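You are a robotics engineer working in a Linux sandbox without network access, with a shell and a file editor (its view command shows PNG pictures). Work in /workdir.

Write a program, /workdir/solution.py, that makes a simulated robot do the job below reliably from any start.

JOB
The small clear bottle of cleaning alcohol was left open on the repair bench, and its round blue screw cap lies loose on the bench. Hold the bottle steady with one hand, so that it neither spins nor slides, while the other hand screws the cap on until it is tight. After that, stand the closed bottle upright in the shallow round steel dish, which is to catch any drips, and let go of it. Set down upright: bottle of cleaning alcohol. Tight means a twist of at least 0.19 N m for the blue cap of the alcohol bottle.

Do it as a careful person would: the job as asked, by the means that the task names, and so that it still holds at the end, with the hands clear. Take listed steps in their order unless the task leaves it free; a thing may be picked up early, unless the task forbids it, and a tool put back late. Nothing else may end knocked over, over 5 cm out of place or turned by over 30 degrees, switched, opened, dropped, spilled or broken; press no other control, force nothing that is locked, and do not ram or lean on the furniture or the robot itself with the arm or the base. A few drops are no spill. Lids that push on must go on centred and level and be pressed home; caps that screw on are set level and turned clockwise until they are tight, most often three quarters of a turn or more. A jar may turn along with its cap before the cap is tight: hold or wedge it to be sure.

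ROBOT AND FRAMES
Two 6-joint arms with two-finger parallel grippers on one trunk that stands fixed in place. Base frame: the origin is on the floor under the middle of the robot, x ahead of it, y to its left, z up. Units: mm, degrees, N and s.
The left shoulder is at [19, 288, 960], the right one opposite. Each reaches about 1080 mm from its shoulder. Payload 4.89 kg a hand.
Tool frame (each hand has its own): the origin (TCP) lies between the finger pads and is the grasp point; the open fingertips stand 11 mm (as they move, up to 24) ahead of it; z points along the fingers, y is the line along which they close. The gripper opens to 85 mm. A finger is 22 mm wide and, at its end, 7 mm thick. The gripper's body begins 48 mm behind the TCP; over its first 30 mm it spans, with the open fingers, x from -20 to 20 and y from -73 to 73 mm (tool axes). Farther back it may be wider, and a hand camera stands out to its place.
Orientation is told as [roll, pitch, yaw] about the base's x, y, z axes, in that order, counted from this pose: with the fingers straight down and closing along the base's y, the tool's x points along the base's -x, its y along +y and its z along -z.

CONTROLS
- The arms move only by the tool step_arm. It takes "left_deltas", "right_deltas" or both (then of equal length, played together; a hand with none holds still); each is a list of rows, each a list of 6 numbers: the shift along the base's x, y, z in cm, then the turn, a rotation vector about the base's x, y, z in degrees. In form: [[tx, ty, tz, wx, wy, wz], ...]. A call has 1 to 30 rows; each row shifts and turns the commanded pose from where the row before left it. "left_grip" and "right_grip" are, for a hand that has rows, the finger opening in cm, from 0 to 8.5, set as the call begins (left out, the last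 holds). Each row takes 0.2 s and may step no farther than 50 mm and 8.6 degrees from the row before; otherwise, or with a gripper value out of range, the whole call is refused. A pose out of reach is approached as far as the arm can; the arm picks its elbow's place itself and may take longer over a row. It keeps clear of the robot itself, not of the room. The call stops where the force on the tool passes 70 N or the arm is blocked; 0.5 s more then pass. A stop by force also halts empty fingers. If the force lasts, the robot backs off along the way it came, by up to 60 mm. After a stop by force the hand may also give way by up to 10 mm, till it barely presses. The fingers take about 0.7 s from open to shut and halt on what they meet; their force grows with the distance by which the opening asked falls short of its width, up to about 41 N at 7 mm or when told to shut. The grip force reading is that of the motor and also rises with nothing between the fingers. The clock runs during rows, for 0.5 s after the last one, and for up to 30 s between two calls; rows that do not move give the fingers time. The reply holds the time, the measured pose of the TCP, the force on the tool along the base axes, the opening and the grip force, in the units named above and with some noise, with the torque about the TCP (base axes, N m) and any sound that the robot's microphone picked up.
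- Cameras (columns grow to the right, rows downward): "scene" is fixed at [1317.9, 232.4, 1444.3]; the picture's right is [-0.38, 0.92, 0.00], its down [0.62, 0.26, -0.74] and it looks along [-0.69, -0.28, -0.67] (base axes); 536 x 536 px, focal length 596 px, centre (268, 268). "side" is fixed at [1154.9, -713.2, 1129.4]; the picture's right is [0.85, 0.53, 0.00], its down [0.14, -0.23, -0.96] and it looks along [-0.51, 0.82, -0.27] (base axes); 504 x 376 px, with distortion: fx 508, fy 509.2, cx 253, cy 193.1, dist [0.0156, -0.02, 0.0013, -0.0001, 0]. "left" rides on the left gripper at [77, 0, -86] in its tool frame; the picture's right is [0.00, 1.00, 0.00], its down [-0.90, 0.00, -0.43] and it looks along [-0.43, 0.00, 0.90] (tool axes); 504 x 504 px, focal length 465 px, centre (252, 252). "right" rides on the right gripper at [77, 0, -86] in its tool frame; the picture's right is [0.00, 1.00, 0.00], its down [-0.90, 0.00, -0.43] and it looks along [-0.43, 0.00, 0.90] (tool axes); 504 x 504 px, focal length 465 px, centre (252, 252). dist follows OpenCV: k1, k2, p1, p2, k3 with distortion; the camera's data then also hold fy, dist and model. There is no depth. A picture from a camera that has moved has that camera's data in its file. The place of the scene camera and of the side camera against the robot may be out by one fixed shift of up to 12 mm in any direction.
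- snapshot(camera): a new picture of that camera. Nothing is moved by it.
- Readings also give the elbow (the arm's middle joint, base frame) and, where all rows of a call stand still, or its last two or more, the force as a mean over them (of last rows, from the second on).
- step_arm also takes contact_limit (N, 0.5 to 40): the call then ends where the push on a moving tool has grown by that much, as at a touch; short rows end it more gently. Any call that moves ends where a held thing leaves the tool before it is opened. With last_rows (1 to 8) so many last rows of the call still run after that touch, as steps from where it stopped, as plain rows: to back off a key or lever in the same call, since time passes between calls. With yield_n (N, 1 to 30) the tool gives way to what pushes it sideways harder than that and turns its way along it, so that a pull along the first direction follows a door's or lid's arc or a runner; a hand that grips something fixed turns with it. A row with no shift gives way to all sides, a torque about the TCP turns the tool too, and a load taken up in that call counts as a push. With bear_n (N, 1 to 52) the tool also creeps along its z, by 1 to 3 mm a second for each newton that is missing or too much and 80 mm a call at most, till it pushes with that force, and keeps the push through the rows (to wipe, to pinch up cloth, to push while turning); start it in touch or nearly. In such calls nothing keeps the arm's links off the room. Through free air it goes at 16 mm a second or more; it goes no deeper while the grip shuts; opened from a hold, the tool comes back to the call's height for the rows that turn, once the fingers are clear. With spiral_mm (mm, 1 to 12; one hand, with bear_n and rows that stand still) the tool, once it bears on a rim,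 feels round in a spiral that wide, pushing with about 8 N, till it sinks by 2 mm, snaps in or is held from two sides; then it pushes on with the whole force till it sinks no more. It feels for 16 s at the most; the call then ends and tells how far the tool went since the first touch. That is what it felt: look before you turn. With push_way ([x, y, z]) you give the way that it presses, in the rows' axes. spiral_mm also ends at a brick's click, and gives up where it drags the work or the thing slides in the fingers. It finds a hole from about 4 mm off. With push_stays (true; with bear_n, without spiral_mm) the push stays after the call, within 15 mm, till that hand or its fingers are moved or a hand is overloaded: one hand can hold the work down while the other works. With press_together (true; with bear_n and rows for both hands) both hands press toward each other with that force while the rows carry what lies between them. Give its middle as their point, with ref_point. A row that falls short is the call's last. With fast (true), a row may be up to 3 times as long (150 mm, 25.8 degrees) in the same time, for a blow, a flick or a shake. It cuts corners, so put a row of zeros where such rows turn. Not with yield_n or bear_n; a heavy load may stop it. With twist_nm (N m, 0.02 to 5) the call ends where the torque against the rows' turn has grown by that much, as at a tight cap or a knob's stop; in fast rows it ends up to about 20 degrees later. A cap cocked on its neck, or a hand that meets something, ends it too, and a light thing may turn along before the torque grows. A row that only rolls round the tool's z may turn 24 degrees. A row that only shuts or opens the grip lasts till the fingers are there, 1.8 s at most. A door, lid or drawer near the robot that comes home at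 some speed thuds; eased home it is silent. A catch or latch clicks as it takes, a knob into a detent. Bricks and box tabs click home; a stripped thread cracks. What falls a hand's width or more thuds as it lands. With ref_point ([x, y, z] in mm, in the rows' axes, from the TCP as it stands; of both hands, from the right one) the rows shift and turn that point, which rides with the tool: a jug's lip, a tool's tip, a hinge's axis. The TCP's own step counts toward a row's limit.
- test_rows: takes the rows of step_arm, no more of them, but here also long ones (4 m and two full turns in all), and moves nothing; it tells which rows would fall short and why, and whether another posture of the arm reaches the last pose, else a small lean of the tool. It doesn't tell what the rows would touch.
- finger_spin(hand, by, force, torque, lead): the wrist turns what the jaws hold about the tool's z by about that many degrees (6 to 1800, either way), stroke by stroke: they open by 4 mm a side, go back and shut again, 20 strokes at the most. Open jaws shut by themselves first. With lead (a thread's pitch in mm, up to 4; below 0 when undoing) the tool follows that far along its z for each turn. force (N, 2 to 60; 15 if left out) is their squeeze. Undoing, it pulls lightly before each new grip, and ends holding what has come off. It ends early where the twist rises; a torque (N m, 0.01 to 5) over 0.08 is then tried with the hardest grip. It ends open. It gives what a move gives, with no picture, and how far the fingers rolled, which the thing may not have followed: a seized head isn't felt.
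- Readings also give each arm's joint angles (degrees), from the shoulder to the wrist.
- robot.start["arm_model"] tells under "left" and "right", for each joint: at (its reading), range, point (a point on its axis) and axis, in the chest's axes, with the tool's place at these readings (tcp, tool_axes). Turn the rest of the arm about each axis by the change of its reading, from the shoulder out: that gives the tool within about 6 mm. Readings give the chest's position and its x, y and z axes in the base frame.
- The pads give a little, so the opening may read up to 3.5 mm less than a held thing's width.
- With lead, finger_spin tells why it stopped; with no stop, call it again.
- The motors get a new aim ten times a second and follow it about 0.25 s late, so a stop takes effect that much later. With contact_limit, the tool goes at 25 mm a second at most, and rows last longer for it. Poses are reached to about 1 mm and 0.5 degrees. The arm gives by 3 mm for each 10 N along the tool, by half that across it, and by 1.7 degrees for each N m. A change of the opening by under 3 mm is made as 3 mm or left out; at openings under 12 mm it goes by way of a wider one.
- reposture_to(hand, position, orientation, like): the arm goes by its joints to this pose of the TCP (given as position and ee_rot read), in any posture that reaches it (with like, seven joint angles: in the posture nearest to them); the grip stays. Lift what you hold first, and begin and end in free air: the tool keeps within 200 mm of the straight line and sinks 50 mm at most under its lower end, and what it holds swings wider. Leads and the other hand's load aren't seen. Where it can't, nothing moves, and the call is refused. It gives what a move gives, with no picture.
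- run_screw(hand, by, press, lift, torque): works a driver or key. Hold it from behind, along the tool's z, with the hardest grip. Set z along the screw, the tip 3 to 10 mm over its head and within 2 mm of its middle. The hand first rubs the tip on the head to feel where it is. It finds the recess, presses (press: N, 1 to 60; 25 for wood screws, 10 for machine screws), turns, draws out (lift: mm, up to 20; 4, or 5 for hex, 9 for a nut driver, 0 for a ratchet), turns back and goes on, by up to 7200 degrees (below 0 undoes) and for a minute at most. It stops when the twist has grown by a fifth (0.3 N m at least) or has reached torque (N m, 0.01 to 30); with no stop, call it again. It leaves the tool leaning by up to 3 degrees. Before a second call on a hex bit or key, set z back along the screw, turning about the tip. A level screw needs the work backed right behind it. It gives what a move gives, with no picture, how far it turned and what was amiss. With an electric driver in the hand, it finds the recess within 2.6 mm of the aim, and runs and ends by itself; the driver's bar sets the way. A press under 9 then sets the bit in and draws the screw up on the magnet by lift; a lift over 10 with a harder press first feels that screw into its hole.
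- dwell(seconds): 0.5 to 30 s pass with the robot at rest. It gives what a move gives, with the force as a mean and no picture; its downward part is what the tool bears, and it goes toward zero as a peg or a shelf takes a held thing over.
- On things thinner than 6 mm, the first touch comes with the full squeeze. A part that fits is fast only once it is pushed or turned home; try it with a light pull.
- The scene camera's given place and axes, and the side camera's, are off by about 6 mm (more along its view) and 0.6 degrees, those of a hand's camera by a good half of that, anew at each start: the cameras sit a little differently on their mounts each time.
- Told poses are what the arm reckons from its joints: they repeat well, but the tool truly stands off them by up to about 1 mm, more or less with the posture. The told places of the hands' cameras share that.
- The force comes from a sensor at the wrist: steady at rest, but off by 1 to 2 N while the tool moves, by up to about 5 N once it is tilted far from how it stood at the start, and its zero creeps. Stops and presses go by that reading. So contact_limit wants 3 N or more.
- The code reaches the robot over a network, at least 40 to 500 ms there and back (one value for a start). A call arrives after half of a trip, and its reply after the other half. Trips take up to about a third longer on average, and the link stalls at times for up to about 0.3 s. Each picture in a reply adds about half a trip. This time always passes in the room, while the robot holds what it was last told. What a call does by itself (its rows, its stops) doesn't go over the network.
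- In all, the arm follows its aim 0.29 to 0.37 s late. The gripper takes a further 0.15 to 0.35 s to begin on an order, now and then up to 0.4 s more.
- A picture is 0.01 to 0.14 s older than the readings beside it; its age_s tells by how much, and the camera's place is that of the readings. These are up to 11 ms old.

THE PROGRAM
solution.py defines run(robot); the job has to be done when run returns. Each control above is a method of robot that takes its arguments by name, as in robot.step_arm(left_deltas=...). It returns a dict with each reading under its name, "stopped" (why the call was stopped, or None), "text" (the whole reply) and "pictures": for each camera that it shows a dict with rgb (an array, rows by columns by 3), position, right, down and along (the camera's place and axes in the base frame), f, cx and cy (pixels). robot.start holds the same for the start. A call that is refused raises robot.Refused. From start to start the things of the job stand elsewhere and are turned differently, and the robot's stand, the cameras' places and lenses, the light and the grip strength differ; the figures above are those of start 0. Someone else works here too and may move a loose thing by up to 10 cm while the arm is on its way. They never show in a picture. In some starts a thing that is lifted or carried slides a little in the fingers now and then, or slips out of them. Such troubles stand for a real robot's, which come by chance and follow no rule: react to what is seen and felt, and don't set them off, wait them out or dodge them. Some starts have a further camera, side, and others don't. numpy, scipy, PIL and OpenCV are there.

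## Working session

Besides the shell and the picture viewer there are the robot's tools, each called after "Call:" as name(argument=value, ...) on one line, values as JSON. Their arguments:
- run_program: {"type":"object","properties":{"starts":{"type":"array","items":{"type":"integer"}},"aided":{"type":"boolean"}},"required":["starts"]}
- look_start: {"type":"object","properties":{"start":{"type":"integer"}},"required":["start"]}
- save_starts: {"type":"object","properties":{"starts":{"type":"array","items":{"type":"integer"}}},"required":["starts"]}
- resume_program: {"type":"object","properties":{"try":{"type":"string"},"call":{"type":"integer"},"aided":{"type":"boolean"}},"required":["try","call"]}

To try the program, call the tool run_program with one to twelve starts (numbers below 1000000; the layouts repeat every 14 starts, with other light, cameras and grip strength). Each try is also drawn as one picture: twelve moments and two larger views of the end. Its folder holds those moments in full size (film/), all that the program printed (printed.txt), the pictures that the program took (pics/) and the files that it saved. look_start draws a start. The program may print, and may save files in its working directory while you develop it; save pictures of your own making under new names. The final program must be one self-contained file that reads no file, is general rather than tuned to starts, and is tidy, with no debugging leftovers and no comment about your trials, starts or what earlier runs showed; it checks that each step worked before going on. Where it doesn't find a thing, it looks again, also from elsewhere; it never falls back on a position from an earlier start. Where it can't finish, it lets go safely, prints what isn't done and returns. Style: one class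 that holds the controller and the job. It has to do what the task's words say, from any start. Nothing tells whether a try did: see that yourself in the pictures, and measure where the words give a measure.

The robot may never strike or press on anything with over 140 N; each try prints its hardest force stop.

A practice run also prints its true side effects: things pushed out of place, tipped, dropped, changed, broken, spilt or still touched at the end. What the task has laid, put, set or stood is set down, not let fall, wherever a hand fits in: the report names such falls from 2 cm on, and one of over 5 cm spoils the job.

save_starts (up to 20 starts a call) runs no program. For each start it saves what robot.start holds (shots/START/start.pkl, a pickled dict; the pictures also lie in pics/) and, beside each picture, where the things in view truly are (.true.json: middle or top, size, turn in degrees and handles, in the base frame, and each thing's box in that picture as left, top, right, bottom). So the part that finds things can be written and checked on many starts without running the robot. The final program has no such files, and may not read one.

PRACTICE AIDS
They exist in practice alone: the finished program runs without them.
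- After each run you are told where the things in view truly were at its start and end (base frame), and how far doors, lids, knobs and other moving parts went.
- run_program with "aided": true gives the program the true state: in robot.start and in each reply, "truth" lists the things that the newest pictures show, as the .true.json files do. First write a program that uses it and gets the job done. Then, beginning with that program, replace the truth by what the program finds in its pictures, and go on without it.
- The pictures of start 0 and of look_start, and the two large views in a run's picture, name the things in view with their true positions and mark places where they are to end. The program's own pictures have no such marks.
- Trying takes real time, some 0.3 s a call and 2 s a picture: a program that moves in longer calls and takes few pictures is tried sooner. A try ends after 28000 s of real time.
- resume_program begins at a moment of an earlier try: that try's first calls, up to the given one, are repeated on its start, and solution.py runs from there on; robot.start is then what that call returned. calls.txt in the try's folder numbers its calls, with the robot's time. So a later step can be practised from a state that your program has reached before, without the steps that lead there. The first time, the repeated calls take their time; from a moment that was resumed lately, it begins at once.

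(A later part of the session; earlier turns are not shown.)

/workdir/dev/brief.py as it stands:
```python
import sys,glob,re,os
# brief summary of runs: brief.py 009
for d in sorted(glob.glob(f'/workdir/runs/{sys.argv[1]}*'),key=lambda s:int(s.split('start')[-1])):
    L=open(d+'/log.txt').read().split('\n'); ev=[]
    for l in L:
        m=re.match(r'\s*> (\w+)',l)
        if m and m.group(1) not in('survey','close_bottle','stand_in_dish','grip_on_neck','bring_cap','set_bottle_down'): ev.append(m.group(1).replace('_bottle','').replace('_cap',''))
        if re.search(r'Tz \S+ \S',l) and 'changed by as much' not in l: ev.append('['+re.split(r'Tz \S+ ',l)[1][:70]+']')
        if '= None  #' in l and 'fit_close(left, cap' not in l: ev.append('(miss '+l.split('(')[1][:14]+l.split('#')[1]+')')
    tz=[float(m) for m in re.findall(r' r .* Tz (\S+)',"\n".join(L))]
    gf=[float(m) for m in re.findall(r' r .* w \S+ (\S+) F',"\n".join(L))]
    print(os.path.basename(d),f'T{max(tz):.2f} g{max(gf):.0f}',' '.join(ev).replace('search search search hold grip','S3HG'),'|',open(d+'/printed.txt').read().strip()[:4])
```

Call:
run_program(starts=[30,31,32,33,34,35,36,37,38,39,40,41])

```text
start 30: the program ran to its end; ended at 181 s after 104 calls; force stops 0; side effects: none; picture: runs/011_start30/film.png
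truly, at the start (base frame, mm): bottle of cleaning alcohol middle [920.0, -41.0, 810.0], turned 40.0 degrees; steel screw dish middle [1020.0, 83.0, 772.0], turned -23.0 degrees; white cotton wipe middle [644.0, -193.0, 760.0], its own corners [[608.0, -154.0, 760.0], [609.0, -225.0, 760.0], [679.0, -232.0, 760.0], [678.0, -161.0, 760.0]], 100% lying open; blue cap of the alcohol bottle middle [756.0, -80.0, 766.0], turned -90.0 degrees
truly, at the end (base frame, mm): bottle of cleaning alcohol middle [1025.0, 86.0, 814.0], turned 74.0 degrees; steel screw dish middle [1020.0, 83.0, 772.0], turned -23.0 degrees; blue cap of the alcohol bottle middle [1025.0, 86.0, 860.0], turned 111.0 degrees; white diffuser plate middle [1021.0, 355.0, 761.0], turned 0.0 degrees; brown power board middle [896.0, -180.0, 773.0], turned -82.0 degrees; brown capacitor middle [1172.0, -28.0, 853.0], turned 0.0 degrees; small drawer marked FEET middle [1188.0, -140.0, 967.0], slid to 0.0 (shut 0.0, open 110.0); small drawer marked RESISTORS middle [1188.0, -28.0, 967.0], slid to 0.0 (shut 0.0, open 110.0); small drawer marked CAPS 400V middle [1188.0, -28.0, 855.0], slid to 0.0 (shut 0.0, open 110.0); small drawer marked SCREWS middle [1188.0, -28.0, 799.0], slid to 0.0 (shut 0.0, open 110.0); small drawer marked FUSES middle [1188.0, -28.0, 911.0], slid to 0.0 (shut 0.0, open 110.0); glass rinsing cup middle [1066.0, -180.0, 785.0], turned -90.0 degrees; small drawer marked LENSES middle [1188.0, -140.0, 911.0], slid to 0.0 (shut 0.0, open 110.0); small drawer marked SPACERS middle [1188.0, -140.0, 855.0], slid to 0.0 (shut 0.0, open 110.0); small drawer marked CELLS middle [1188.0, -252.0, 911.0], slid to 0.0 (shut 0.0, open 110.0); white cotton wipe middle [644.0, -193.0, 760.0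], its own corners [[608.0, -154.0, 760.0], [609.0, -225.0, 760.0], [679.0, -232.0, 760.0], [678.0, -161.0, 760.0]], 100% lying open
truly, parts that move: small drawer marked FUSES slides from 0 (shut) to 110 (open) mm: 0 at the start, 0 to 0 on the way, 0 at the end; small drawer marked RESISTORS slides from 0 (shut) to 110 (open) mm: 0 at the start, 0 to 0 on the way, 0 at the end; small drawer marked CAPS 400V slides from 0 (shut) to 110 (open) mm: 0 at the start, 0 to 0 on the way, 0 at the end; small drawer marked SCREWS slides from 0 (shut) to 110 (open) mm: 0 at the start, 0 to 0 on the way, 0 at the end; small drawer marked LENSES slides from 0 (shut) to 110 (open) mm: 0 at the start, 0 to 0 on the way, 0 at the end; small drawer marked FEET slides from 0 (shut) to 110 (open) mm: 0 at the start, 0 to 0 on the way, 0 at the end; small drawer marked SPACERS slides from 0 (shut) to 110 (open) mm: 0 at the start, 0 to 0 on the way, 0 at the end; small drawer marked CLIPS slides from 0 (shut) to 110 (open) mm: 0 at the start, 0 to 0 on the way, 0 at the end
Done: the cap is tight and the bottle stands in the dish.

start 31: the program ran to its end; ended at 134 s after 94 calls; force stops 0; side effects: none; picture: runs/011_start31/film.png
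truly, at the start (base frame, mm): bottle of cleaning alcohol middle [737.0, 147.0, 810.0], turned -65.0 degrees; steel screw dish middle [940.0, 76.0, 772.0], turned -22.0 degrees; white cotton wipe middle [644.0, -193.0, 760.0], its own corners [[608.0, -154.0, 760.0], [609.0, -225.0, 760.0], [680.0, -232.0, 760.0], [678.0, -161.0, 760.0]], 100% lying open; blue cap of the alcohol bottle middle [670.0, -42.0, 766.0], turned -90.0 degrees; white diffuser plate middle [935.0, 393.0, 761.0], turned 0.0 degrees; brown power board middle [810.0, -142.0, 773.0], turned -82.0 degrees
truly, at the end (base frame, mm): bottle of cleaning alcohol middle [940.0, 76.0, 814.0], turned -64.0 degrees; steel screw dish middle [940.0, 76.0, 772.0], turned -22.0 degrees; blue cap of the alcohol bottle middle [940.0, 76.0, 860.0], turned -2.0 degrees; brown power board middle [810.0, -142.0, 773.0], turned -82.0 degrees; glass rinsing cup middle [980.0, -142.0, 785.0], turned -90.0 degrees; white diffuser plate middle [935.0, 393.0, 761.0], turned 0.0 degrees; white cotton wipe middle [644.0, -193.0, 760.0], its own corners [[608.0, -154.0, 760.0], [609.0, -225.0, 760.0], [680.0, -232.0, 760.0], [678.0, -161.0, 760.0]], 100% lying open; small drawer marked RESISTORS middle [1188.0, -28.0, 967.0], slid to 0.0 (shut 0.0, open 110.0); small drawer marked FUSES middle [1188.0, -28.0, 911.0], slid to 0.0 (shut 0.0, open 110.0); small drawer marked CAPS 400V middle [1188.0, -28.0, 855.0], slid to 0.0 (shut 0.0, open 110.0); small drawer marked SCREWS middle [1188.0, -28.0, 799.0], slid to 0.0 (shut 0.0, open 110.0); small drawer marked SPACERS middle [1188.0, -140.0, 855.0], slid to 0.0 (shut 0.0, open 110.0); small parts cabinet middle [1195.0, -140.0, 884.0], turned -90.0 degrees; small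 drawer marked CLIPS middle [1188.0, -140.0, 799.0], slid to 0.0 (shut 0.0, open 110.0)
truly, parts that move: top drawer of the chest slides from 0 (shut) to 380 (open) mm: 0 at the start, 0 to 0 on the way, 0 at the end; small drawer marked RESISTORS slides from 0 (shut) to 110 (open) mm: 0 at the start, 0 to 0 on the way, 0 at the end; small drawer marked FUSES slides from 0 (shut) to 110 (open) mm: 0 at the start, 0 to 0 on the way, 0 at the end; small drawer marked SCREWS slides from 0 (shut) to 110 (open) mm: 0 at the start, 0 to 0 on the way, 0 at the end; small drawer marked CLIPS slides from 0 (shut) to 110 (open) mm: 0 at the start, 0 to 0 on the way, 0 at the end; small drawer marked CAPS 400V slides from 0 (shut) to 110 (open) mm: 0 at the start, 0 to 0 on the way, 0 at the end; small drawer marked SPACERS slides from 0 (shut) to 110 (open) mm: 0 at the start, 0 to 0 on the way, 0 at the end; small drawer marked DUDS slides from 0 (shut) to 110 (open) mm: 0 at the start, 0 to 0 on the way, 0 at the end
Done: the cap is tight and the bottle stands in the dish.

start 32: the program ran to its end; ended at 682 s after 421 calls; force stops 0; side effects: none; picture: runs/011_start32/film.png
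truly, at the start (base frame, mm): bottle of cleaning alcohol middle [676.0, 75.0, 810.0], turned 59.0 degrees; steel screw dish middle [974.0, 104.0, 772.0], turned 68.0 degrees; white cotton wipe middle [594.0, -143.0, 760.0], its own corners [[558.0, -104.0, 760.0], [559.0, -175.0, 760.0], [629.0, -182.0, 760.0], [628.0, -111.0, 760.0]], 100% lying open; brown power board middle [728.0, -130.0, 773.0], turned -82.0 degrees; blue cap of the alcohol bottle middle [588.0, -30.0, 766.0], turned -90.0 degrees; glass rinsing cup middle [898.0, -130.0, 785.0], turned -90.0 degrees; white diffuser plate middle [853.0, 405.0, 761.0], turned 0.0 degrees
truly, at the end (base frame, mm): bottle of cleaning alcohol middle [676.0, 74.0, 810.0], turned 58.0 degrees; steel screw dish middle [974.0, 104.0, 772.0], turned 68.0 degrees; blue cap of the alcohol bottle middle [586.0, -33.0, 766.0], turned -105.0 degrees; white cotton wipe middle [594.0, -143.0, 760.0], its own corners [[558.0, -104.0, 760.0], [559.0, -175.0, 760.0], [629.0, -182.0, 760.0], [628.0, -111.0, 760.0]], 100% lying open; brown power board middle [728.0, -130.0, 773.0], turned -82.0 degrees; glass rinsing cup middle [898.0, -130.0, 785.0], turned -90.0 degrees; white diffuser plate middle [853.0, 405.0, 761.0], turned 0.0 degrees
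Not done: the bottle is neither closed nor in the dish (the cap did not go on tight).

start 33: the program ran to its end; ended at 152 s after 111 calls; force stops 0; side effects: none; picture: runs/011_start33/film.png
truly, at the start (base frame, mm): bottle of cleaning alcohol middle [688.0, 134.0, 810.0], turned -85.0 degrees; steel screw dish middle [875.0, 107.0, 772.0], turned 17.0 degrees; white cotton wipe middle [644.0, -143.0, 760.0], its own corners [[608.0, -104.0, 760.0], [609.0, -175.0, 760.0], [679.0, -182.0, 760.0], [678.0, -111.0, 760.0]], 100% lying open; blue cap of the alcohol bottle middle [670.0, 2.0, 766.0], turned -90.0 degrees; brown power board middle [810.0, -98.0, 773.0], turned -82.0 degrees; white diffuser plate middle [935.0, 437.0, 761.0], turned 0.0 degrees
truly, at the end (base frame, mm): bottle of cleaning alcohol middle [877.0, 107.0, 814.0], turned -81.0 degrees; steel screw dish middle [875.0, 107.0, 772.0], turned 17.0 degrees; blue cap of the alcohol bottle middle [877.0, 107.0, 860.0], turned -20.0 degrees; brown power board middle [810.0, -98.0, 773.0], turned -82.0 degrees; white cotton wipe middle [644.0, -143.0, 760.0], its own corners [[608.0, -104.0, 760.0], [609.0, -175.0, 760.0], [679.0, -182.0, 760.0], [678.0, -111.0, 760.0]], 100% lying open; glass rinsing cup middle [980.0, -98.0, 785.0], turned -90.0 degrees; white diffuser plate middle [935.0, 437.0, 761.0], turned 0.0 degrees; small drawer marked FEET middle [1188.0, -90.0, 967.0], slid to 0.0 (shut 0.0, open 110.0); small drawer marked RESISTORS middle [1188.0, 22.0, 967.0], slid to 0.0 (shut 0.0, open 110.0); small drawer marked LENSES middle [1188.0, -90.0, 911.0], slid to 0.0 (shut 0.0, open 110.0); small drawer marked FUSES middle [1188.0, 22.0, 911.0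], slid to 0.0 (shut 0.0, open 110.0); small drawer marked CAPS 400V middle [1188.0, 22.0, 855.0], slid to 0.0 (shut 0.0, open 110.0)
truly, parts that move: small drawer marked FEET slides from 0 (shut) to 110 (open) mm: 0 at the start, 0 to 0 on the way, 0 at the end; small drawer marked RESISTORS slides from 0 (shut) to 110 (open) mm: 0 at the start, 0 to 0 on the way, 0 at the end; small drawer marked LENSES slides from 0 (shut) to 110 (open) mm: 0 at the start, 0 to 0 on the way, 0 at the end; small drawer marked FUSES slides from 0 (shut) to 110 (open) mm: 0 at the start, 0 to 0 on the way, 0 at the end; small drawer marked CAPS 400V slides from 0 (shut) to 110 (open) mm: 0 at the start, 0 to 0 on the way, 0 at the end; small drawer marked SCREWS slides from 0 (shut) to 110 (open) mm: 0 at the start, 0 to 0 on the way, 0 at the end; small drawer marked SPACERS slides from 0 (shut) to 110 (open) mm: 0 at the start, 0 to 0 on the way, 0 at the end; small drawer marked CLIPS slides from 0 (shut) to 110 (open) mm: 0 at the start, 0 to 0 on the way, 0 at the end
Done: the cap is tight and the bottle stands in the dish.

start 34: the program ran to its end; ended at 201 s after 141 calls; force stops 0; side effects: none; picture: runs/011_start34/film.png
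truly, at the start (base frame, mm): bottle of cleaning alcohol middle [716.0, 16.0, 810.0], turned -157.0 degrees; steel screw dish middle [930.0, 19.0, 772.0], turned 72.0 degrees; white cotton wipe middle [644.0, -193.0, 760.0], its own corners [[608.0, -154.0, 760.0], [609.0, -225.0, 760.0], [679.0, -232.0, 760.0], [678.0, -161.0, 760.0]], 100% lying open; brown power board middle [778.0, -180.0, 773.0], turned -82.0 degrees; blue cap of the alcohol bottle middle [638.0, -80.0, 766.0], turned -90.0 degrees
truly, at the end (base frame, mm): bottle of cleaning alcohol middle [930.0, 21.0, 814.0], turned -153.0 degrees; steel screw dish middle [930.0, 19.0, 772.0], turned 72.0 degrees; blue cap of the alcohol bottle middle [930.0, 21.0, 860.0], turned 53.0 degrees; brown power board middle [778.0, -180.0, 773.0], turned -82.0 degrees; glass rinsing cup middle [948.0, -180.0, 785.0], turned -90.0 degrees; white diffuser plate middle [903.0, 355.0, 761.0], turned 0.0 degrees; white cotton wipe middle [644.0, -193.0, 760.0], its own corners [[608.0, -154.0, 760.0], [609.0, -225.0, 760.0], [679.0, -232.0, 760.0], [678.0, -161.0, 760.0]], 100% lying open; small drawer marked FEET middle [1188.0, -140.0, 967.0], slid to 0.0 (shut 0.0, open 110.0); brown capacitor middle [1164.0, 0.0, 853.0], turned 0.0 degrees; small drawer marked RESISTORS middle [1188.0, -28.0, 967.0], slid to 0.0 (shut 0.0, open 110.0); small drawer marked LENSES middle [1188.0, -140.0, 911.0], slid to 0.0 (shut 0.0, open 110.0); brown capacitor middle [1172.0, -28.0, 853.0], turned 0.0 degrees; small drawer marked CAPS 400V middle [1188.0, -28.0, 855.0], slid to 0.0 (shut 0.0, open 110.0); small drawer marked FUSES middle [1188.0, -28.0, 911.0], slid to 0.0 (shut 0.0, open 110.0); small drawer marked SCREWS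 middle [1188.0, -28.0, 799.0], slid to 0.0 (shut 0.0, open 110.0); small drawer marked SPACERS middle [1188.0, -140.0, 855.0], slid to 0.0 (shut 0.0, open 110.0)
truly, parts that move: small drawer marked FEET slides from 0 (shut) to 110 (open) mm: 0 at the start, 0 to 0 on the way, 0 at the end; small drawer marked RESISTORS slides from 0 (shut) to 110 (open) mm: 0 at the start, 0 to 0 on the way, 0 at the end; small drawer marked LENSES slides from 0 (shut) to 110 (open) mm: 0 at the start, 0 to 0 on the way, 0 at the end; small drawer marked FUSES slides from 0 (shut) to 110 (open) mm: 0 at the start, 0 to 0 on the way, 0 at the end; small drawer marked SPACERS slides from 0 (shut) to 110 (open) mm: 0 at the start, 0 to 0 on the way, 0 at the end; small drawer marked CAPS 400V slides from 0 (shut) to 110 (open) mm: 0 at the start, 0 to 0 on the way, 0 at the end; small drawer marked CLIPS slides from 0 (shut) to 110 (open) mm: 0 at the start, 0 to 0 on the way, 0 at the end; small drawer marked SCREWS slides from 0 (shut) to 110 (open) mm: 0 at the start, 0 to 0 on the way, 0 at the end
Done: the cap is tight and the bottle stands in the dish.

start 35: the program ran to its end; ended at 120 s after 81 calls; force stops 0; side effects: none; picture: runs/011_start35/film.png
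truly, at the start (base frame, mm): bottle of cleaning alcohol middle [740.0, 139.0, 810.0], turned 120.0 degrees; steel screw dish middle [979.0, 94.0, 772.0], turned 69.0 degrees; white cotton wipe middle [644.0, -143.0, 760.0], its own corners [[608.0, -104.0, 760.0], [609.0, -175.0, 760.0], [679.0, -182.0, 760.0], [678.0, -111.0, 760.0]], 100% lying open; blue cap of the alcohol bottle middle [670.0, 39.0, 766.0], turned -90.0 degrees; brown power board middle [810.0, -61.0, 773.0], turned -82.0 degrees; white diffuser plate middle [935.0, 474.0, 761.0], turned 0.0 degrees
truly, at the end (base frame, mm): bottle of cleaning alcohol middle [978.0, 92.0, 814.0], turned 123.0 degrees; steel screw dish middle [979.0, 94.0, 772.0], turned 69.0 degrees; blue cap of the alcohol bottle middle [978.0, 92.0, 860.0], turned 61.0 degrees; brown power board middle [810.0, -61.0, 773.0], turned -82.0 degrees; glass rinsing cup middle [980.0, -61.0, 785.0], turned -90.0 degrees; brown capacitor middle [1164.0, 50.0, 853.0], turned 0.0 degrees; small drawer marked FEET middle [1188.0, -90.0, 967.0], slid to 0.0 (shut 0.0, open 110.0); brown capacitor middle [1172.0, 22.0, 853.0], turned 0.0 degrees; small drawer marked RESISTORS middle [1188.0, 22.0, 967.0], slid to 0.0 (shut 0.0, open 110.0); small drawer marked LENSES middle [1188.0, -90.0, 911.0], slid to 0.0 (shut 0.0, open 110.0); small drawer marked CAPS 400V middle [1188.0, 22.0, 855.0], slid to 0.0 (shut 0.0, open 110.0); small drawer marked SCREWS middle [1188.0, 22.0, 799.0], slid to 0.0 (shut 0.0, open 110.0); small drawer marked FUSES middle [1188.0, 22.0, 911.0], slid to 0.0 (shut 0.0, open 110.0); white diffuser plate middle [935.0, 474.0, 761.0], turned 0.0 degrees; small drawer marked SALVAGE middle [1188.0, -202.0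, 967.0], slid to 0.0 (shut 0.0, open 110.0); white cotton wipe middle [644.0, -143.0, 760.0], its own corners [[608.0, -104.0, 760.0], [609.0, -175.0, 760.0], [679.0, -182.0, 760.0], [678.0, -111.0, 760.0]], 100% lying open
truly, parts that move: small drawer marked FEET slides from 0 (shut) to 110 (open) mm: 0 at the start, 0 to 0 on the way, 0 at the end; small drawer marked RESISTORS slides from 0 (shut) to 110 (open) mm: 0 at the start, 0 to 0 on the way, 0 at the end; small drawer marked LENSES slides from 0 (shut) to 110 (open) mm: 0 at the start, 0 to 0 on the way, 0 at the end; small drawer marked FUSES slides from 0 (shut) to 110 (open) mm: 0 at the start, 0 to 0 on the way, 0 at the end; small drawer marked SALVAGE slides from 0 (shut) to 110 (open) mm: 0 at the start, 0 to 0 on the way, 0 at the end; small drawer marked SPACERS slides from 0 (shut) to 110 (open) mm: 0 at the start, 0 to 0 on the way, 0 at the end; small drawer marked CELLS slides from 0 (shut) to 110 (open) mm: 0 at the start, 0 to 0 on the way, 0 at the end; small drawer marked CAPS 400V slides from 0 (shut) to 110 (open) mm: 0 at the start, 0 to 0 on the way, 0 at the end
Done: the cap is tight and the bottle stands in the dish.

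start 36: the program ran to its end; ended at 108 s after 80 calls; force stops 0; side effects: none; picture: runs/011_start36/film.png
truly, at the start (base frame, mm): bottle of cleaning alcohol middle [718.0, 94.0, 810.0], turned -72.0 degrees; steel screw dish middle [836.0, 53.0, 772.0], turned 79.0 degrees; white cotton wipe middle [644.0, -243.0, 760.0], its own corners [[608.0, -204.0, 760.0], [609.0, -275.0, 760.0], [679.0, -282.0, 760.0], [678.0, -211.0, 760.0]], 100% lying open; blue cap of the alcohol bottle middle [670.0, -75.0, 766.0], turned -90.0 degrees; brown power board middle [810.0, -175.0, 773.0], turned -82.0 degrees; white diffuser plate middle [935.0, 360.0, 761.0], turned 0.0 degrees
truly, at the end (base frame, mm): bottle of cleaning alcohol middle [835.0, 55.0, 814.0], turned -71.0 degrees; steel screw dish middle [836.0, 53.0, 772.0], turned 79.0 degrees; blue cap of the alcohol bottle middle [835.0, 55.0, 860.0], turned 12.0 degrees; brown power board middle [810.0, -175.0, 773.0], turned -82.0 degrees; white cotton wipe middle [644.0, -243.0, 760.0], its own corners [[608.0, -204.0, 760.0], [609.0, -275.0, 760.0], [679.0, -282.0, 760.0], [678.0, -211.0, 760.0]], 100% lying open; white diffuser plate middle [935.0, 360.0, 761.0], turned 0.0 degrees; glass rinsing cup middle [980.0, -175.0, 785.0], turned -90.0 degrees
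truly, parts that move: top drawer of the chest slides from 0 (shut) to 380 (open) mm: 0 at the start, 0 to 0 on the way, 0 at the end; small drawer marked CAPS 400V slides from 0 (shut) to 110 (open) mm: 0 at the start, 0 to 0 on the way, 0 at the end; small drawer marked SCREWS slides from 0 (shut) to 110 (open) mm: 0 at the start, 0 to 0 on the way, 0 at the end; small drawer marked SPACERS slides from 0 (shut) to 110 (open) mm: 0 at the start, 0 to 0 on the way, 0 at the end; small drawer marked CLIPS slides from 0 (shut) to 110 (open) mm: 0 at the start, 0 to 0 on the way, 0 at the end
Done: the cap is tight and the bottle stands in the dish.

start 37: the program ran to its end; ended at 205 s after 136 calls; force stops 0; side effects: none; picture: runs/011_start37/film.png
truly, at the start (base frame, mm): bottle of cleaning alcohol middle [786.0, 71.0, 810.0], turned -22.0 degrees; steel screw dish middle [1026.0, 181.0, 772.0], turned -97.0 degrees; white cotton wipe middle [694.0, -143.0, 760.0], its own corners [[658.0, -104.0, 760.0], [659.0, -175.0, 760.0], [729.0, -182.0, 760.0], [728.0, -111.0, 760.0]], 100% lying open; blue cap of the alcohol bottle middle [720.0, 29.0, 766.0], turned -90.0 degrees; brown power board middle [860.0, -71.0, 773.0], turned -82.0 degrees
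truly, at the end (base frame, mm): bottle of cleaning alcohol middle [1026.0, 183.0, 814.0], turned 1.0 degrees; steel screw dish middle [1026.0, 181.0, 772.0], turned -97.0 degrees; blue cap of the alcohol bottle middle [1026.0, 183.0, 860.0], turned 111.0 degrees; white diffuser plate middle [985.0, 464.0, 761.0], turned 0.0 degrees; brown power board middle [860.0, -71.0, 773.0], turned -82.0 degrees; glass rinsing cup middle [1030.0, -71.0, 785.0], turned -90.0 degrees; white cotton wipe middle [694.0, -143.0, 760.0], its own corners [[658.0, -104.0, 760.0], [659.0, -175.0, 760.0], [729.0, -182.0, 760.0], [728.0, -111.0, 760.0]], 100% lying open; small drawer marked CAPS 400V middle [1238.0, 22.0, 855.0], slid to 0.0 (shut 0.0, open 110.0); small drawer marked SCREWS middle [1238.0, 22.0, 799.0], slid to 0.0 (shut 0.0, open 110.0); small drawer marked FUSES middle [1238.0, 22.0, 911.0], slid to 0.0 (shut 0.0, open 110.0); small drawer marked RESISTORS middle [1238.0, 22.0, 967.0], slid to 0.0 (shut 0.0, open 110.0); small drawer marked FEET middle [1238.0, -90.0, 967.0], slid to 0.0 (shut 0.0, open 110.0)
truly, parts that move: small drawer marked RESISTORS slides from 0 (shut) to 110 (open) mm: 0 at the start, 0 to 0 on the way, 0 at the end; small drawer marked FEET slides from 0 (shut) to 110 (open) mm: 0 at the start, 0 to 0 on the way, 0 at the end; small drawer marked CAPS 400V slides from 0 (shut) to 110 (open) mm: 0 at the start, 0 to 0 on the way, 0 at the end; small drawer marked SCREWS slides from 0 (shut) to 110 (open) mm: 0 at the start, 0 to 0 on the way, 0 at the end; small drawer marked SPACERS slides from 0 (shut) to 110 (open) mm: 0 at the start, 0 to 0 on the way, 0 at the end; small drawer marked CLIPS slides from 0 (shut) to 110 (open) mm: 0 at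 the start, 0 to 0 on the way, 0 at the end; small drawer marked FUSES slides from 0 (shut) to 110 (open) mm: 0 at the start, 0 to 0 on the way, 0 at the end; small drawer marked DUDS slides from 0 (shut) to 110 (open) mm: 0 at the start, 0 to 0 on the way, 0 at the end
Done: the cap is tight and the bottle stands in the dish.

start 38: the program ran to its end; ended at 170 s after 96 calls; force stops 0; side effects: none; picture: runs/011_start38/film.png
truly, at the start (base frame, mm): bottle of cleaning alcohol middle [785.0, 50.0, 810.0], turned -160.0 degrees; steel screw dish middle [918.0, -51.0, 772.0], turned 32.0 degrees; white cotton wipe middle [644.0, -243.0, 760.0], its own corners [[608.0, -204.0, 760.0], [609.0, -275.0, 760.0], [679.0, -282.0, 760.0], [678.0, -211.0, 760.0]], 100% lying open; brown power board middle [852.0, -230.0, 773.0], turned -82.0 degrees; blue cap of the alcohol bottle middle [712.0, -130.0, 766.0], turned -90.0 degrees
truly, at the end (base frame, mm): bottle of cleaning alcohol middle [922.0, -50.0, 814.0], turned -161.0 degrees; steel screw dish middle [918.0, -51.0, 772.0], turned 32.0 degrees; blue cap of the alcohol bottle middle [922.0, -50.0, 860.0], turned 41.0 degrees; brown power board middle [852.0, -230.0, 773.0], turned -82.0 degrees; white cotton wipe middle [644.0, -243.0, 760.0], its own corners [[608.0, -204.0, 760.0], [609.0, -275.0, 760.0], [679.0, -282.0, 760.0], [678.0, -211.0, 760.0]], 100% lying open; glass rinsing cup middle [1022.0, -230.0, 785.0], turned -90.0 degrees; white diffuser plate middle [977.0, 305.0, 761.0], turned 0.0 degrees; brown capacitor middle [1164.0, -50.0, 853.0], turned 0.0 degrees; brown capacitor middle [1172.0, -78.0, 853.0], turned 0.0 degrees; small drawer marked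 CAPS 400V middle [1188.0, -78.0, 855.0], slid to 0.0 (shut 0.0, open 110.0); small drawer marked SCREWS middle [1188.0, -78.0, 799.0], slid to 0.0 (shut 0.0, open 110.0); small drawer marked LENSES middle [1188.0, -190.0, 911.0], slid to 0.0 (shut 0.0, open 110.0); small drawer marked FUSES middle [1188.0, -78.0, 911.0], slid to 0.0 (shut 0.0, open 110.0); small drawer marked RESISTORS middle [1188.0, -78.0, 967.0], slid to 0.0 (shut 0.0, open 110.0); small drawer marked SPACERS middle [1188.0, -190.0, 855.0], slid to 0.0 (shut 0.0, open 110.0); small drawer marked DUDS middle [1188.0, -302.0, 855.0], slid to 0.0 (shut 0.0, open 110.0)
truly, parts that move: small drawer marked SCREWS slides from 0 (shut) to 110 (open) mm: 0 at the start, 0 to 0 on the way, 0 at the end; small drawer marked CAPS 400V slides from 0 (shut) to 110 (open) mm: 0 at the start, 0 to 0 on the way, 0 at the end; small drawer marked SPACERS slides from 0 (shut) to 110 (open) mm: 0 at the start, 0 to 0 on the way, 0 at the end; small drawer marked CLIPS slides from 0 (shut) to 110 (open) mm: 0 at the start, 0 to 0 on the way, 0 at the end; small drawer marked FUSES slides from 0 (shut) to 110 (open) mm: 0 at the start, 0 to 0 on the way, 0 at the end; small drawer marked DUDS slides from 0 (shut) to 110 (open) mm: 0 at the start, 0 to 0 on the way, 0 at the end; small drawer marked LENSES slides from 0 (shut) to 110 (open) mm: 0 at the start, 0 to 0 on the way, 0 at the end; small drawer marked RESISTORS slides from 0 (shut) to 110 (open) mm: 0 at the start, 0 to 0 on the way, 0 at the end
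Done: the cap is tight and the bottle stands in the dish.

start 39: the program ran to its end; ended at 160 s after 96 calls; force stops 0; side effects: none; picture: runs/011_start39/film.png
truly, at the start (base frame, mm): bottle of cleaning alcohol middle [835.0, 65.0, 810.0], turned 71.0 degrees; steel screw dish middle [965.0, 25.0, 772.0], turned 88.0 degrees; white cotton wipe middle [694.0, -193.0, 760.0], its own corners [[658.0, -154.0, 760.0], [659.0, -225.0, 760.0], [729.0, -232.0, 760.0], [728.0, -161.0, 760.0]], 100% lying open; blue cap of the alcohol bottle middle [761.0, -80.0, 766.0], turned -90.0 degrees; brown power board middle [901.0, -180.0, 773.0], turned -82.0 degrees
truly, at the end (base frame, mm): bottle of cleaning alcohol middle [969.0, 26.0, 814.0], turned 73.0 degrees; steel screw dish middle [965.0, 25.0, 772.0], turned 88.0 degrees; blue cap of the alcohol bottle middle [969.0, 25.0, 860.0], turned 6.0 degrees; brown power board middle [901.0, -180.0, 773.0], turned -82.0 degrees; white cotton wipe middle [694.0, -193.0, 760.0], its own corners [[658.0, -154.0, 760.0], [659.0, -225.0, 760.0], [729.0, -232.0, 760.0], [728.0, -161.0, 760.0]], 100% lying open; glass rinsing cup middle [1071.0, -180.0, 785.0], turned -90.0 degrees; white diffuser plate middle [1026.0, 355.0, 761.0], turned 0.0 degrees; brown capacitor middle [1214.0, 0.0, 853.0], turned 0.0 degrees; small drawer marked SALVAGE middle [1238.0, -252.0, 967.0], slid to 0.0 (shut 0.0, open 110.0); small drawer marked CAPS 400V middle [1238.0, -28.0, 855.0], slid to 0.0 (shut 0.0, open 110.0); small drawer marked SCREWS middle [1238.0, -28.0, 799.0], slid to 0.0 (shut 0.0, open 110.0); small drawer marked FUSES middle [1238.0, -28.0, 911.0], slid to 0.0 (shut 0.0, open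 110.0); small drawer marked CELLS middle [1238.0, -252.0, 911.0], slid to 0.0 (shut 0.0, open 110.0); small drawer marked SPACERS middle [1238.0, -140.0, 855.0], slid to 0.0 (shut 0.0, open 110.0); small parts cabinet middle [1245.0, -140.0, 884.0], turned -90.0 degrees; small drawer marked DUDS middle [1238.0, -252.0, 855.0], slid to 0.0 (shut 0.0, open 110.0)
truly, parts that move: small drawer marked SCREWS slides from 0 (shut) to 110 (open) mm: 0 at the start, 0 to 0 on the way, 0 at the end; small drawer marked CAPS 400V slides from 0 (shut) to 110 (open) mm: 0 at the start, 0 to 0 on the way, 0 at the end; small drawer marked SALVAGE slides from 0 (shut) to 110 (open) mm: 0 at the start, 0 to 0 on the way, 0 at the end; small drawer marked CELLS slides from 0 (shut) to 110 (open) mm: 0 at the start, 0 to 0 on the way, 0 at the end; small drawer marked SPACERS slides from 0 (shut) to 110 (open) mm: 0 at the start, 0 to 0 on the way, 0 at the end; small drawer marked DUDS slides from 0 (shut) to 110 (open) mm: 0 at the start, 0 to 0 on the way, 0 at the end; small drawer marked CLIPS slides from 0 (shut) to 110 (open) mm: 0 at the start, 0 to 0 on the way, 0 at the end; small drawer marked FUSES slides from 0 (shut) to 110 (open) mm: 0 at the start, 0 to 0 on the way, 0 at the end
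Done: the cap is tight and the bottle stands in the dish.

start 40: the program ran to its end; ended at 126 s after 79 calls; force stops 0; side effects: none; picture: runs/011_start40/film.png
truly, at the start (base frame, mm): bottle of cleaning alcohol middle [789.0, -8.0, 810.0], turned -48.0 degrees; steel screw dish middle [950.0, -48.0, 772.0], turned 73.0 degrees; white cotton wipe middle [694.0, -243.0, 760.0], its own corners [[658.0, -204.0, 760.0], [659.0, -275.0, 760.0], [729.0, -282.0, 760.0], [728.0, -211.0, 760.0]], 100% lying open; blue cap of the alcohol bottle middle [765.0, -130.0, 766.0], turned -90.0 degrees; brown power board middle [905.0, -230.0, 773.0], turned -82.0 degrees
truly, at the end (base frame, mm): bottle of cleaning alcohol middle [952.0, -48.0, 814.0], turned -46.0 degrees; steel screw dish middle [950.0, -48.0, 772.0], turned 73.0 degrees; blue cap of the alcohol bottle middle [952.0, -48.0, 860.0], turned 7.0 degrees; brown power board middle [905.0, -230.0, 773.0], turned -82.0 degrees; white cotton wipe middle [694.0, -243.0, 760.0], its own corners [[658.0, -204.0, 760.0], [659.0, -275.0, 760.0], [729.0, -282.0, 760.0], [728.0, -211.0, 760.0]], 100% lying open; glass rinsing cup middle [1075.0, -230.0, 785.0], turned -90.0 degrees; white diffuser plate middle [1030.0, 305.0, 761.0], turned 0.0 degrees; small drawer marked CAPS 400V middle [1238.0, -78.0, 855.0], slid to 0.0 (shut 0.0, open 110.0); small drawer marked SCREWS middle [1238.0, -78.0, 799.0], slid to 0.0 (shut 0.0, open 110.0); small drawer marked LENSES middle [1238.0, -190.0, 911.0], slid to 0.0 (shut 0.0, open 110.0); small drawer marked FUSES middle [1238.0, -78.0, 911.0], slid to 0.0 (shut 0.0, open 110.0); small drawer marked SPACERS middle [1238.0, -190.0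, 855.0], slid to 0.0 (shut 0.0, open 110.0); small drawer marked DUDS middle [1238.0, -302.0, 855.0], slid to 0.0 (shut 0.0, open 110.0); small parts cabinet middle [1245.0, -190.0, 884.0], turned -90.0 degrees
truly, parts that move: small drawer marked SPACERS slides from 0 (shut) to 110 (open) mm: 0 at the start, 0 to 0 on the way, 0 at the end; small drawer marked DUDS slides from 0 (shut) to 110 (open) mm: 0 at the start, 0 to 0 on the way, 0 at the end; small drawer marked CAPS 400V slides from 0 (shut) to 110 (open) mm: 0 at the start, 0 to 0 on the way, 0 at the end; small drawer marked SCREWS slides from 0 (shut) to 110 (open) mm: 0 at the start, 0 to 0 on the way, 0 at the end; small drawer marked CLIPS slides from 0 (shut) to 110 (open) mm: 0 at the start, 0 to 0 on the way, 0 at the end; small drawer marked CAPS 35V slides from 0 (shut) to 110 (open) mm: 0 at the start, 0 to 0 on the way, 0 at the end; small drawer marked FUSES slides from 0 (shut) to 110 (open) mm: 0 at the start, 0 to 0 on the way, 0 at the end; small drawer marked LENSES slides from 0 (shut) to 110 (open) mm: 0 at the start, 0 to 0 on the way, 0 at the end
Done: the cap is tight and the bottle stands in the dish.

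start 41: the program ran to its end; ended at 144 s after 78 calls; force stops 0; side effects: none; picture: runs/011_start41/film.png
truly, at the start (base frame, mm): bottle of cleaning alcohol middle [675.0, 24.0, 810.0], turned 25.0 degrees; steel screw dish middle [869.0, 48.0, 772.0], turned 68.0 degrees; white cotton wipe middle [644.0, -193.0, 760.0], its own corners [[608.0, -154.0, 760.0], [609.0, -225.0, 760.0], [679.0, -232.0, 760.0], [678.0, -161.0, 760.0]], 100% lying open; brown power board middle [786.0, -180.0, 773.0], turned -82.0 degrees; blue cap of the alcohol bottle middle [646.0, -80.0, 766.0], turned -90.0 degrees; white diffuser plate middle [911.0, 355.0, 761.0], turned 0.0 degrees; glass rinsing cup middle [956.0, -180.0, 785.0], turned -90.0 degrees
truly, at the end (base frame, mm): bottle of cleaning alcohol middle [870.0, 47.0, 814.0], turned 33.0 degrees; steel screw dish middle [869.0, 48.0, 772.0], turned 68.0 degrees; blue cap of the alcohol bottle middle [870.0, 47.0, 860.0], turned 40.0 degrees; brown power board middle [786.0, -180.0, 773.0], turned -82.0 degrees; white diffuser plate middle [911.0, 355.0, 761.0], turned 0.0 degrees; white cotton wipe middle [644.0, -193.0, 760.0], its own corners [[608.0, -154.0, 760.0], [609.0, -225.0, 760.0], [679.0, -232.0, 760.0], [678.0, -161.0, 760.0]], 100% lying open; glass rinsing cup middle [956.0, -180.0, 785.0], turned -90.0 degrees; small drawer marked FEET middle [1188.0, -140.0, 967.0], slid to 0.0 (shut 0.0, open 110.0); small drawer marked RESISTORS middle [1188.0, -28.0, 967.0], slid to 0.0 (shut 0.0, open 110.0); small drawer marked LENSES middle [1188.0, -140.0, 911.0], slid to 0.0 (shut 0.0, open 110.0)
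truly, parts that move: small drawer marked FEET slides from 0 (shut) to 110 (open) mm: 0 at the start, 0 to 0 on the way, 0 at the end; small drawer marked RESISTORS slides from 0 (shut) to 110 (open) mm: 0 at the start, 0 to 0 on the way, 0 at the end; small drawer marked LENSES slides from 0 (shut) to 110 (open) mm: 0 at the start, 0 to 0 on the way, 0 at the end; small drawer marked CAPS 400V slides from 0 (shut) to 110 (open) mm: 0 at the start, 0 to 0 on the way, 0 at the end; small drawer marked SCREWS slides from 0 (shut) to 110 (open) mm: 0 at the start, 0 to 0 on the way, 0 at the end; small drawer marked FUSES slides from 0 (shut) to 110 (open) mm: 0 at the start, 0 to 0 on the way, 0 at the end; small drawer marked SPACERS slides from 0 (shut) to 110 (open) mm: 0 at the start, 0 to 0 on the way, 0 at the end; small drawer marked CLIPS slides from 0 (shut) to 110 (open) mm: 0 at the start, 0 to 0 on the way, 0 at the end
Done: the cap is tight and the bottle stands in the dish.
```

```bash
cd /workdir; python3 dev/brief.py 011 | cut -c1-900; sed -n 30,85p runs/011_start32/log.txt | cut -c1-230
```

```text
011_start30 T0.31 g40 S3HG pick search shift regrip grip pick search set screw search carry search | Done
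011_start31 T0.30 g26 S3HG pick search [stopped in row 6 (right hand): the held thing left the tool; the comma] pick search set screw search carry search | Done
011_start32 T0.03 g37 S3HG pick search set put_back pick search set put_back pick search set put_back pick search set put_back pick search set put_back pick search set put_back pick search set put_back pick search set put_back pick search set put_back pick search set put_back pick search set put_back pick search set put_back pick search set put_back pick search set put_back pick search set put_back pick search set let_go put_back | Not 
011_start33 T0.28 g21 S3HG (miss left, top, [6815  0.50) search (miss left, bottle, 18  0.28 0.24 0.16 0.26) grip pick search [stopped in row 4 (right hand): the held thing left the tool; the comma] pick search set screw search carry search | Done
011_start34 T0.27 g32 S3HG pick search set screw search carry [stopped in row 8 (left hand): the held thing left the tool; the comman] search hold grip search carry [stopped in row 6 (left hand): the held thing left the tool; the comman] search hold grip search carry search hold grip search carry search | Done
011_start35 T0.30 g22 S3HG pick search set screw search carry search | Done
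011_start36 T0.33 g25 S3HG pick search set screw search carry search | Done
011_start37 T0.34 g46 S3HG (miss left, top, [7816  0.50) search (miss left, bottle, 19  0.36 0.19 0.25 0.19) grip pick search shift (miss left, top, [7836  0.49) regrip grip pick search shift regrip grip (miss left, top, [7857  0.51) search (miss left, bottle, 60  0.33 0.16 0.19 0.16) hold grip pick search set screw search carry search | Done
011_start38 T0.34 g28 search (miss right, cap, No2  0.41 0.46 0.50 0.41 0.43) search search hold grip pick search [stopped in row 6 (right hand): the held thing left the tool; the comma] pick search set screw search carry search | Done
011_start39 T0.30 g35 search (miss right, cap, No2  0.57 0.60 0.61 0.58 0.58) search search hold grip pick search shift regrip grip pick search set screw search carry search | Done
011_start40 T0.35 g33 S3HG pick search set screw search carry search | Done
011_start41 T0.34 g26 S3HG pick search set screw search carry search | Done
  . fit_close(left, cap, [676.   74.2 853.8]) = None  #16  0.29
  . fit_close(left, top, [676.   74.2 759.6]) = ([676.   74.1 759.6], [0. 0. 1.])  #17  0.72
  > pick_cap t=22.1
   > search t=22.1
    . sight(right, cap, [587.3 -31.  755.1]) = ([591.4 -30.7 754. ], [0. 0. 1.])  #18  0.89 0.89
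   < search(cap, [587.3 -31.  755.1]) = ([591.4 -30.7 754. ], [0. 0. 1.])
   . plan() = ([676.   74.2 759.6], -29.3)  #18 
     19 t=27.1 r [410.9, -114.1, 1039.7] [0.1, -15.0, 24.7] w 45.2 0.1 F [-0.3, 0.1, 0.2] Tz -0.02 
     20 t=29.5 r [590.7, -30.6, 973.7] [-0.1, 0.0, 24.7] w 45.2 0.0 F [-0.1, -0.3, -0.2] Tz 0.0 
     21 t=31.6 r [591.8, -30.1, 973.9] [0.1, -0.2, 120.2] w 45.2 0.1 F [-0.2, -0.3, 0.3] Tz -0.01 
     22 t=33.3 r [591.0, -31.0, 874.5] [-0.2, 0.4, 120.1] w 45.2 0.0 F [0.0, 0.5, -0.3] Tz 0.02 
   . sight(right, cap, [591.4 -30.7 754. ]) = ([587.4 -29.1 758.6], [0. 0. 1.])  #23  0.92 0.92
     24 t=35.4 r [587.4, -29.3, 808.4] [0.2, -0.2, 120.1] w 45.2 0.0 F [0.5, 0.0, 0.0] Tz 0.0 
   . sight(right, cap, [587.4 -29.1 758.6]) = ([586.7 -29.4 759. ], [0. 0. 1.])  #25  0.90 0.90
     26 t=37.4 r [586.3, -29.3, 800.8] [-0.3, -0.1, 119.6] w 45.2 0.1 F [-0.1, -0.1, 0.0] Tz 0.0 
     27 t=39.9 r [586.4, -29.3, 781.1] [-0.2, -0.1, 119.6] w 45.2 0.1 F [0.3, -0.2, 1.4] Tz -0.01 stopped in row 9 (right hand): the force on the tool changed by as much as was asked; the commanded 
     28 t=41.3 r [586.4, -29.6, 784.3] [-0.3, -0.1, 119.6] w 45.2 0.1 F [0.5, 0.3, -0.4] Tz -0.02 
     29 t=43.2 r [586.4, -29.6, 784.3] [-0.3, -0.1, 119.6] w 30.4 36.1 F [0.1, 0.3, -0.3] Tz -0.01 
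  < pick_cap() = True
  > bring_cap t=43.2
     30 t=45.4 r [586.6, -29.1, 906.0] [-0.3, -0.1, 119.6] w 30.4 35.4 F [0.2, 0.1, -0.2] Tz -0.01 
     31 t=46.9 r [610.5, -43.0, 906.1] [-0.3, -0.1, 119.6] w 30.4 35.5 F [-0.6, 0.4, -0.4] Tz 0.01 
     32 t=48.4 r [610.5, -42.9, 906.1] [-0.3, -0.1, 150.8] w 30.4 35.6 F [-0.2, 0.1, -0.5] Tz 0.0 
     33 t=50.8 r [675.3, 74.0, 906.0] [0.1, -0.1, 150.8] w 30.4 35.6 F [0.0, -0.4, -0.9] Tz 0.0 
  < bring_cap() = True
  > set_cap t=50.8
     34 t=52.7 r [676.4, 74.4, 890.3] [0.1, -0.1, 150.8] w 30.4 36.1 F [-0.1, -0.1, 0.2] Tz 0.0 
   . fit_close(left, cap, [676.4  74.4 865.8], 10.0) = None  #35  0.72
  < set_cap() = None
  > put_cap_back t=52.7
     36 t=55.6 r [676.8, 74.0, 975.0] [0.1, -0.1, 150.8] w 30.4 35.9 F [-0.3, -0.7, -0.9] Tz 0.0 
     37 t=57.6 r [586.2, -29.7, 974.6] [0.1, -0.1, 150.7] w 30.4 36.0 F [0.1, 0.3, -0.3] Tz -0.01 
     38 t=59.1 r [586.2, -29.5, 974.5] [0.2, 0.3, 119.8] w 30.4 35.8 F [0.7, -0.3, -0.3] Tz 0.01 
     39 t=61.2 r [586.7, -29.5, 803.5] [-0.1, -0.2, 119.9] w 30.0 35.9 F [-0.4, -0.1, 0.5] Tz 0.0 
     40 t=63.7 r [586.8, -29.3, 784.2] [-0.1, -0.2, 119.9] w 30.0 35.5 F [0.2, -0.1, 0.8] Tz -0.01 stopped in row 9 (right hand): the force on the tool changed by as much as was asked; the commanded 
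     41 t=65.5 r [586.8, -29.4, 784.2] [-0.1, -0.2, 119.9] w 45.6 0.1 F [0.1, 0.0, -0.1] Tz -0.01 
     42 t=67.8 r [586.9, -29.3, 974.6] [-0.1, -0.2, 119.9] w 45.6 0.1 F [-0.1, -0.2, -0.3] Tz -0.03 
  < put_cap_back() = None
  . fit_close(left, cap, [676.   74.2 853.8]) = None  #43  0.29
  . fit_close(left, top, [676.   74.2 759.6]) = ([676.   74.2 759.5], [0. 0. 1.])  #44  0.73
  > pick_cap t=67.8
   > search t=67.8
    . sight(right, cap, [586.7 -29.4 759. ]) = ([587.9 -29.7 758.4], [0. 0. 1.])  #45  0.91 0.91
   < search(cap, [586.7 -29.4 759. ]) = ([587.9 -29.7 758.4], [0. 0. 1.])
   . plan() = ([676.   74.2 759.6], -29.3)  #45 
     46 t=71.6 r [588.2, -29.8, 974.3] [-0.1, -0.2, 119.9] w 45.6 0.1 F [0.1, -0.5, 0.1] Tz -0.01 
     47 t=73.3 r [587.6, -30.0, 878.1] [0.0, 0.3, 119.9] w 45.6 0.0 F [0.2, -0.5, 0.4] Tz 0.01 
   . sight(right, cap, [587.9 -29.7 758.4]) = ([587.1 -29.6 758.5], [0. 0. 1.])  #48  0.91 0.91
     49 t=75.5 r [587.1, -29.7, 808.9] [0.0, -0.2, 120.4] w 45.6 0.0 F [0.3, -0.3, -0.2] Tz 0.02 
   . sight(right, cap, [587.1 -29.6 758.5]) = ([586.4 -29.5 758.7], [0. 0. 1.])  #50  0.91 0.91
     51 t=77.5 r [586.8, -29.1, 800.5] [0.1, 0.3, 119.9] w 45.6 0.1 F [0.1, 0.4, 0.3] Tz 0.0 
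     52 t=80.0 r [586.1, -29.3, 781.1] [0.1, 0.2, 119.9] w 45.6 0.0 F [-0.1, -0.4, 0.8] Tz 0.01 stopped in row 9 (right hand): the force on the tool changed by as much as was asked; the commanded 
     53 t=81.3 r [586.1, -29.2, 784.1] [0.1, 0.3, 119.9] w 45.6 0.1 F [0.2, -0.1, -0.6] Tz -0.01 
     54 t=83.0 r [586.2, -29.2, 784.1] [0.1, 0.3, 119.9] w 29.6 36.2 F [0.2, -0.3, -0.6] Tz -0.01 
  < pick_cap() = True
  > bring_cap t=83.0
```

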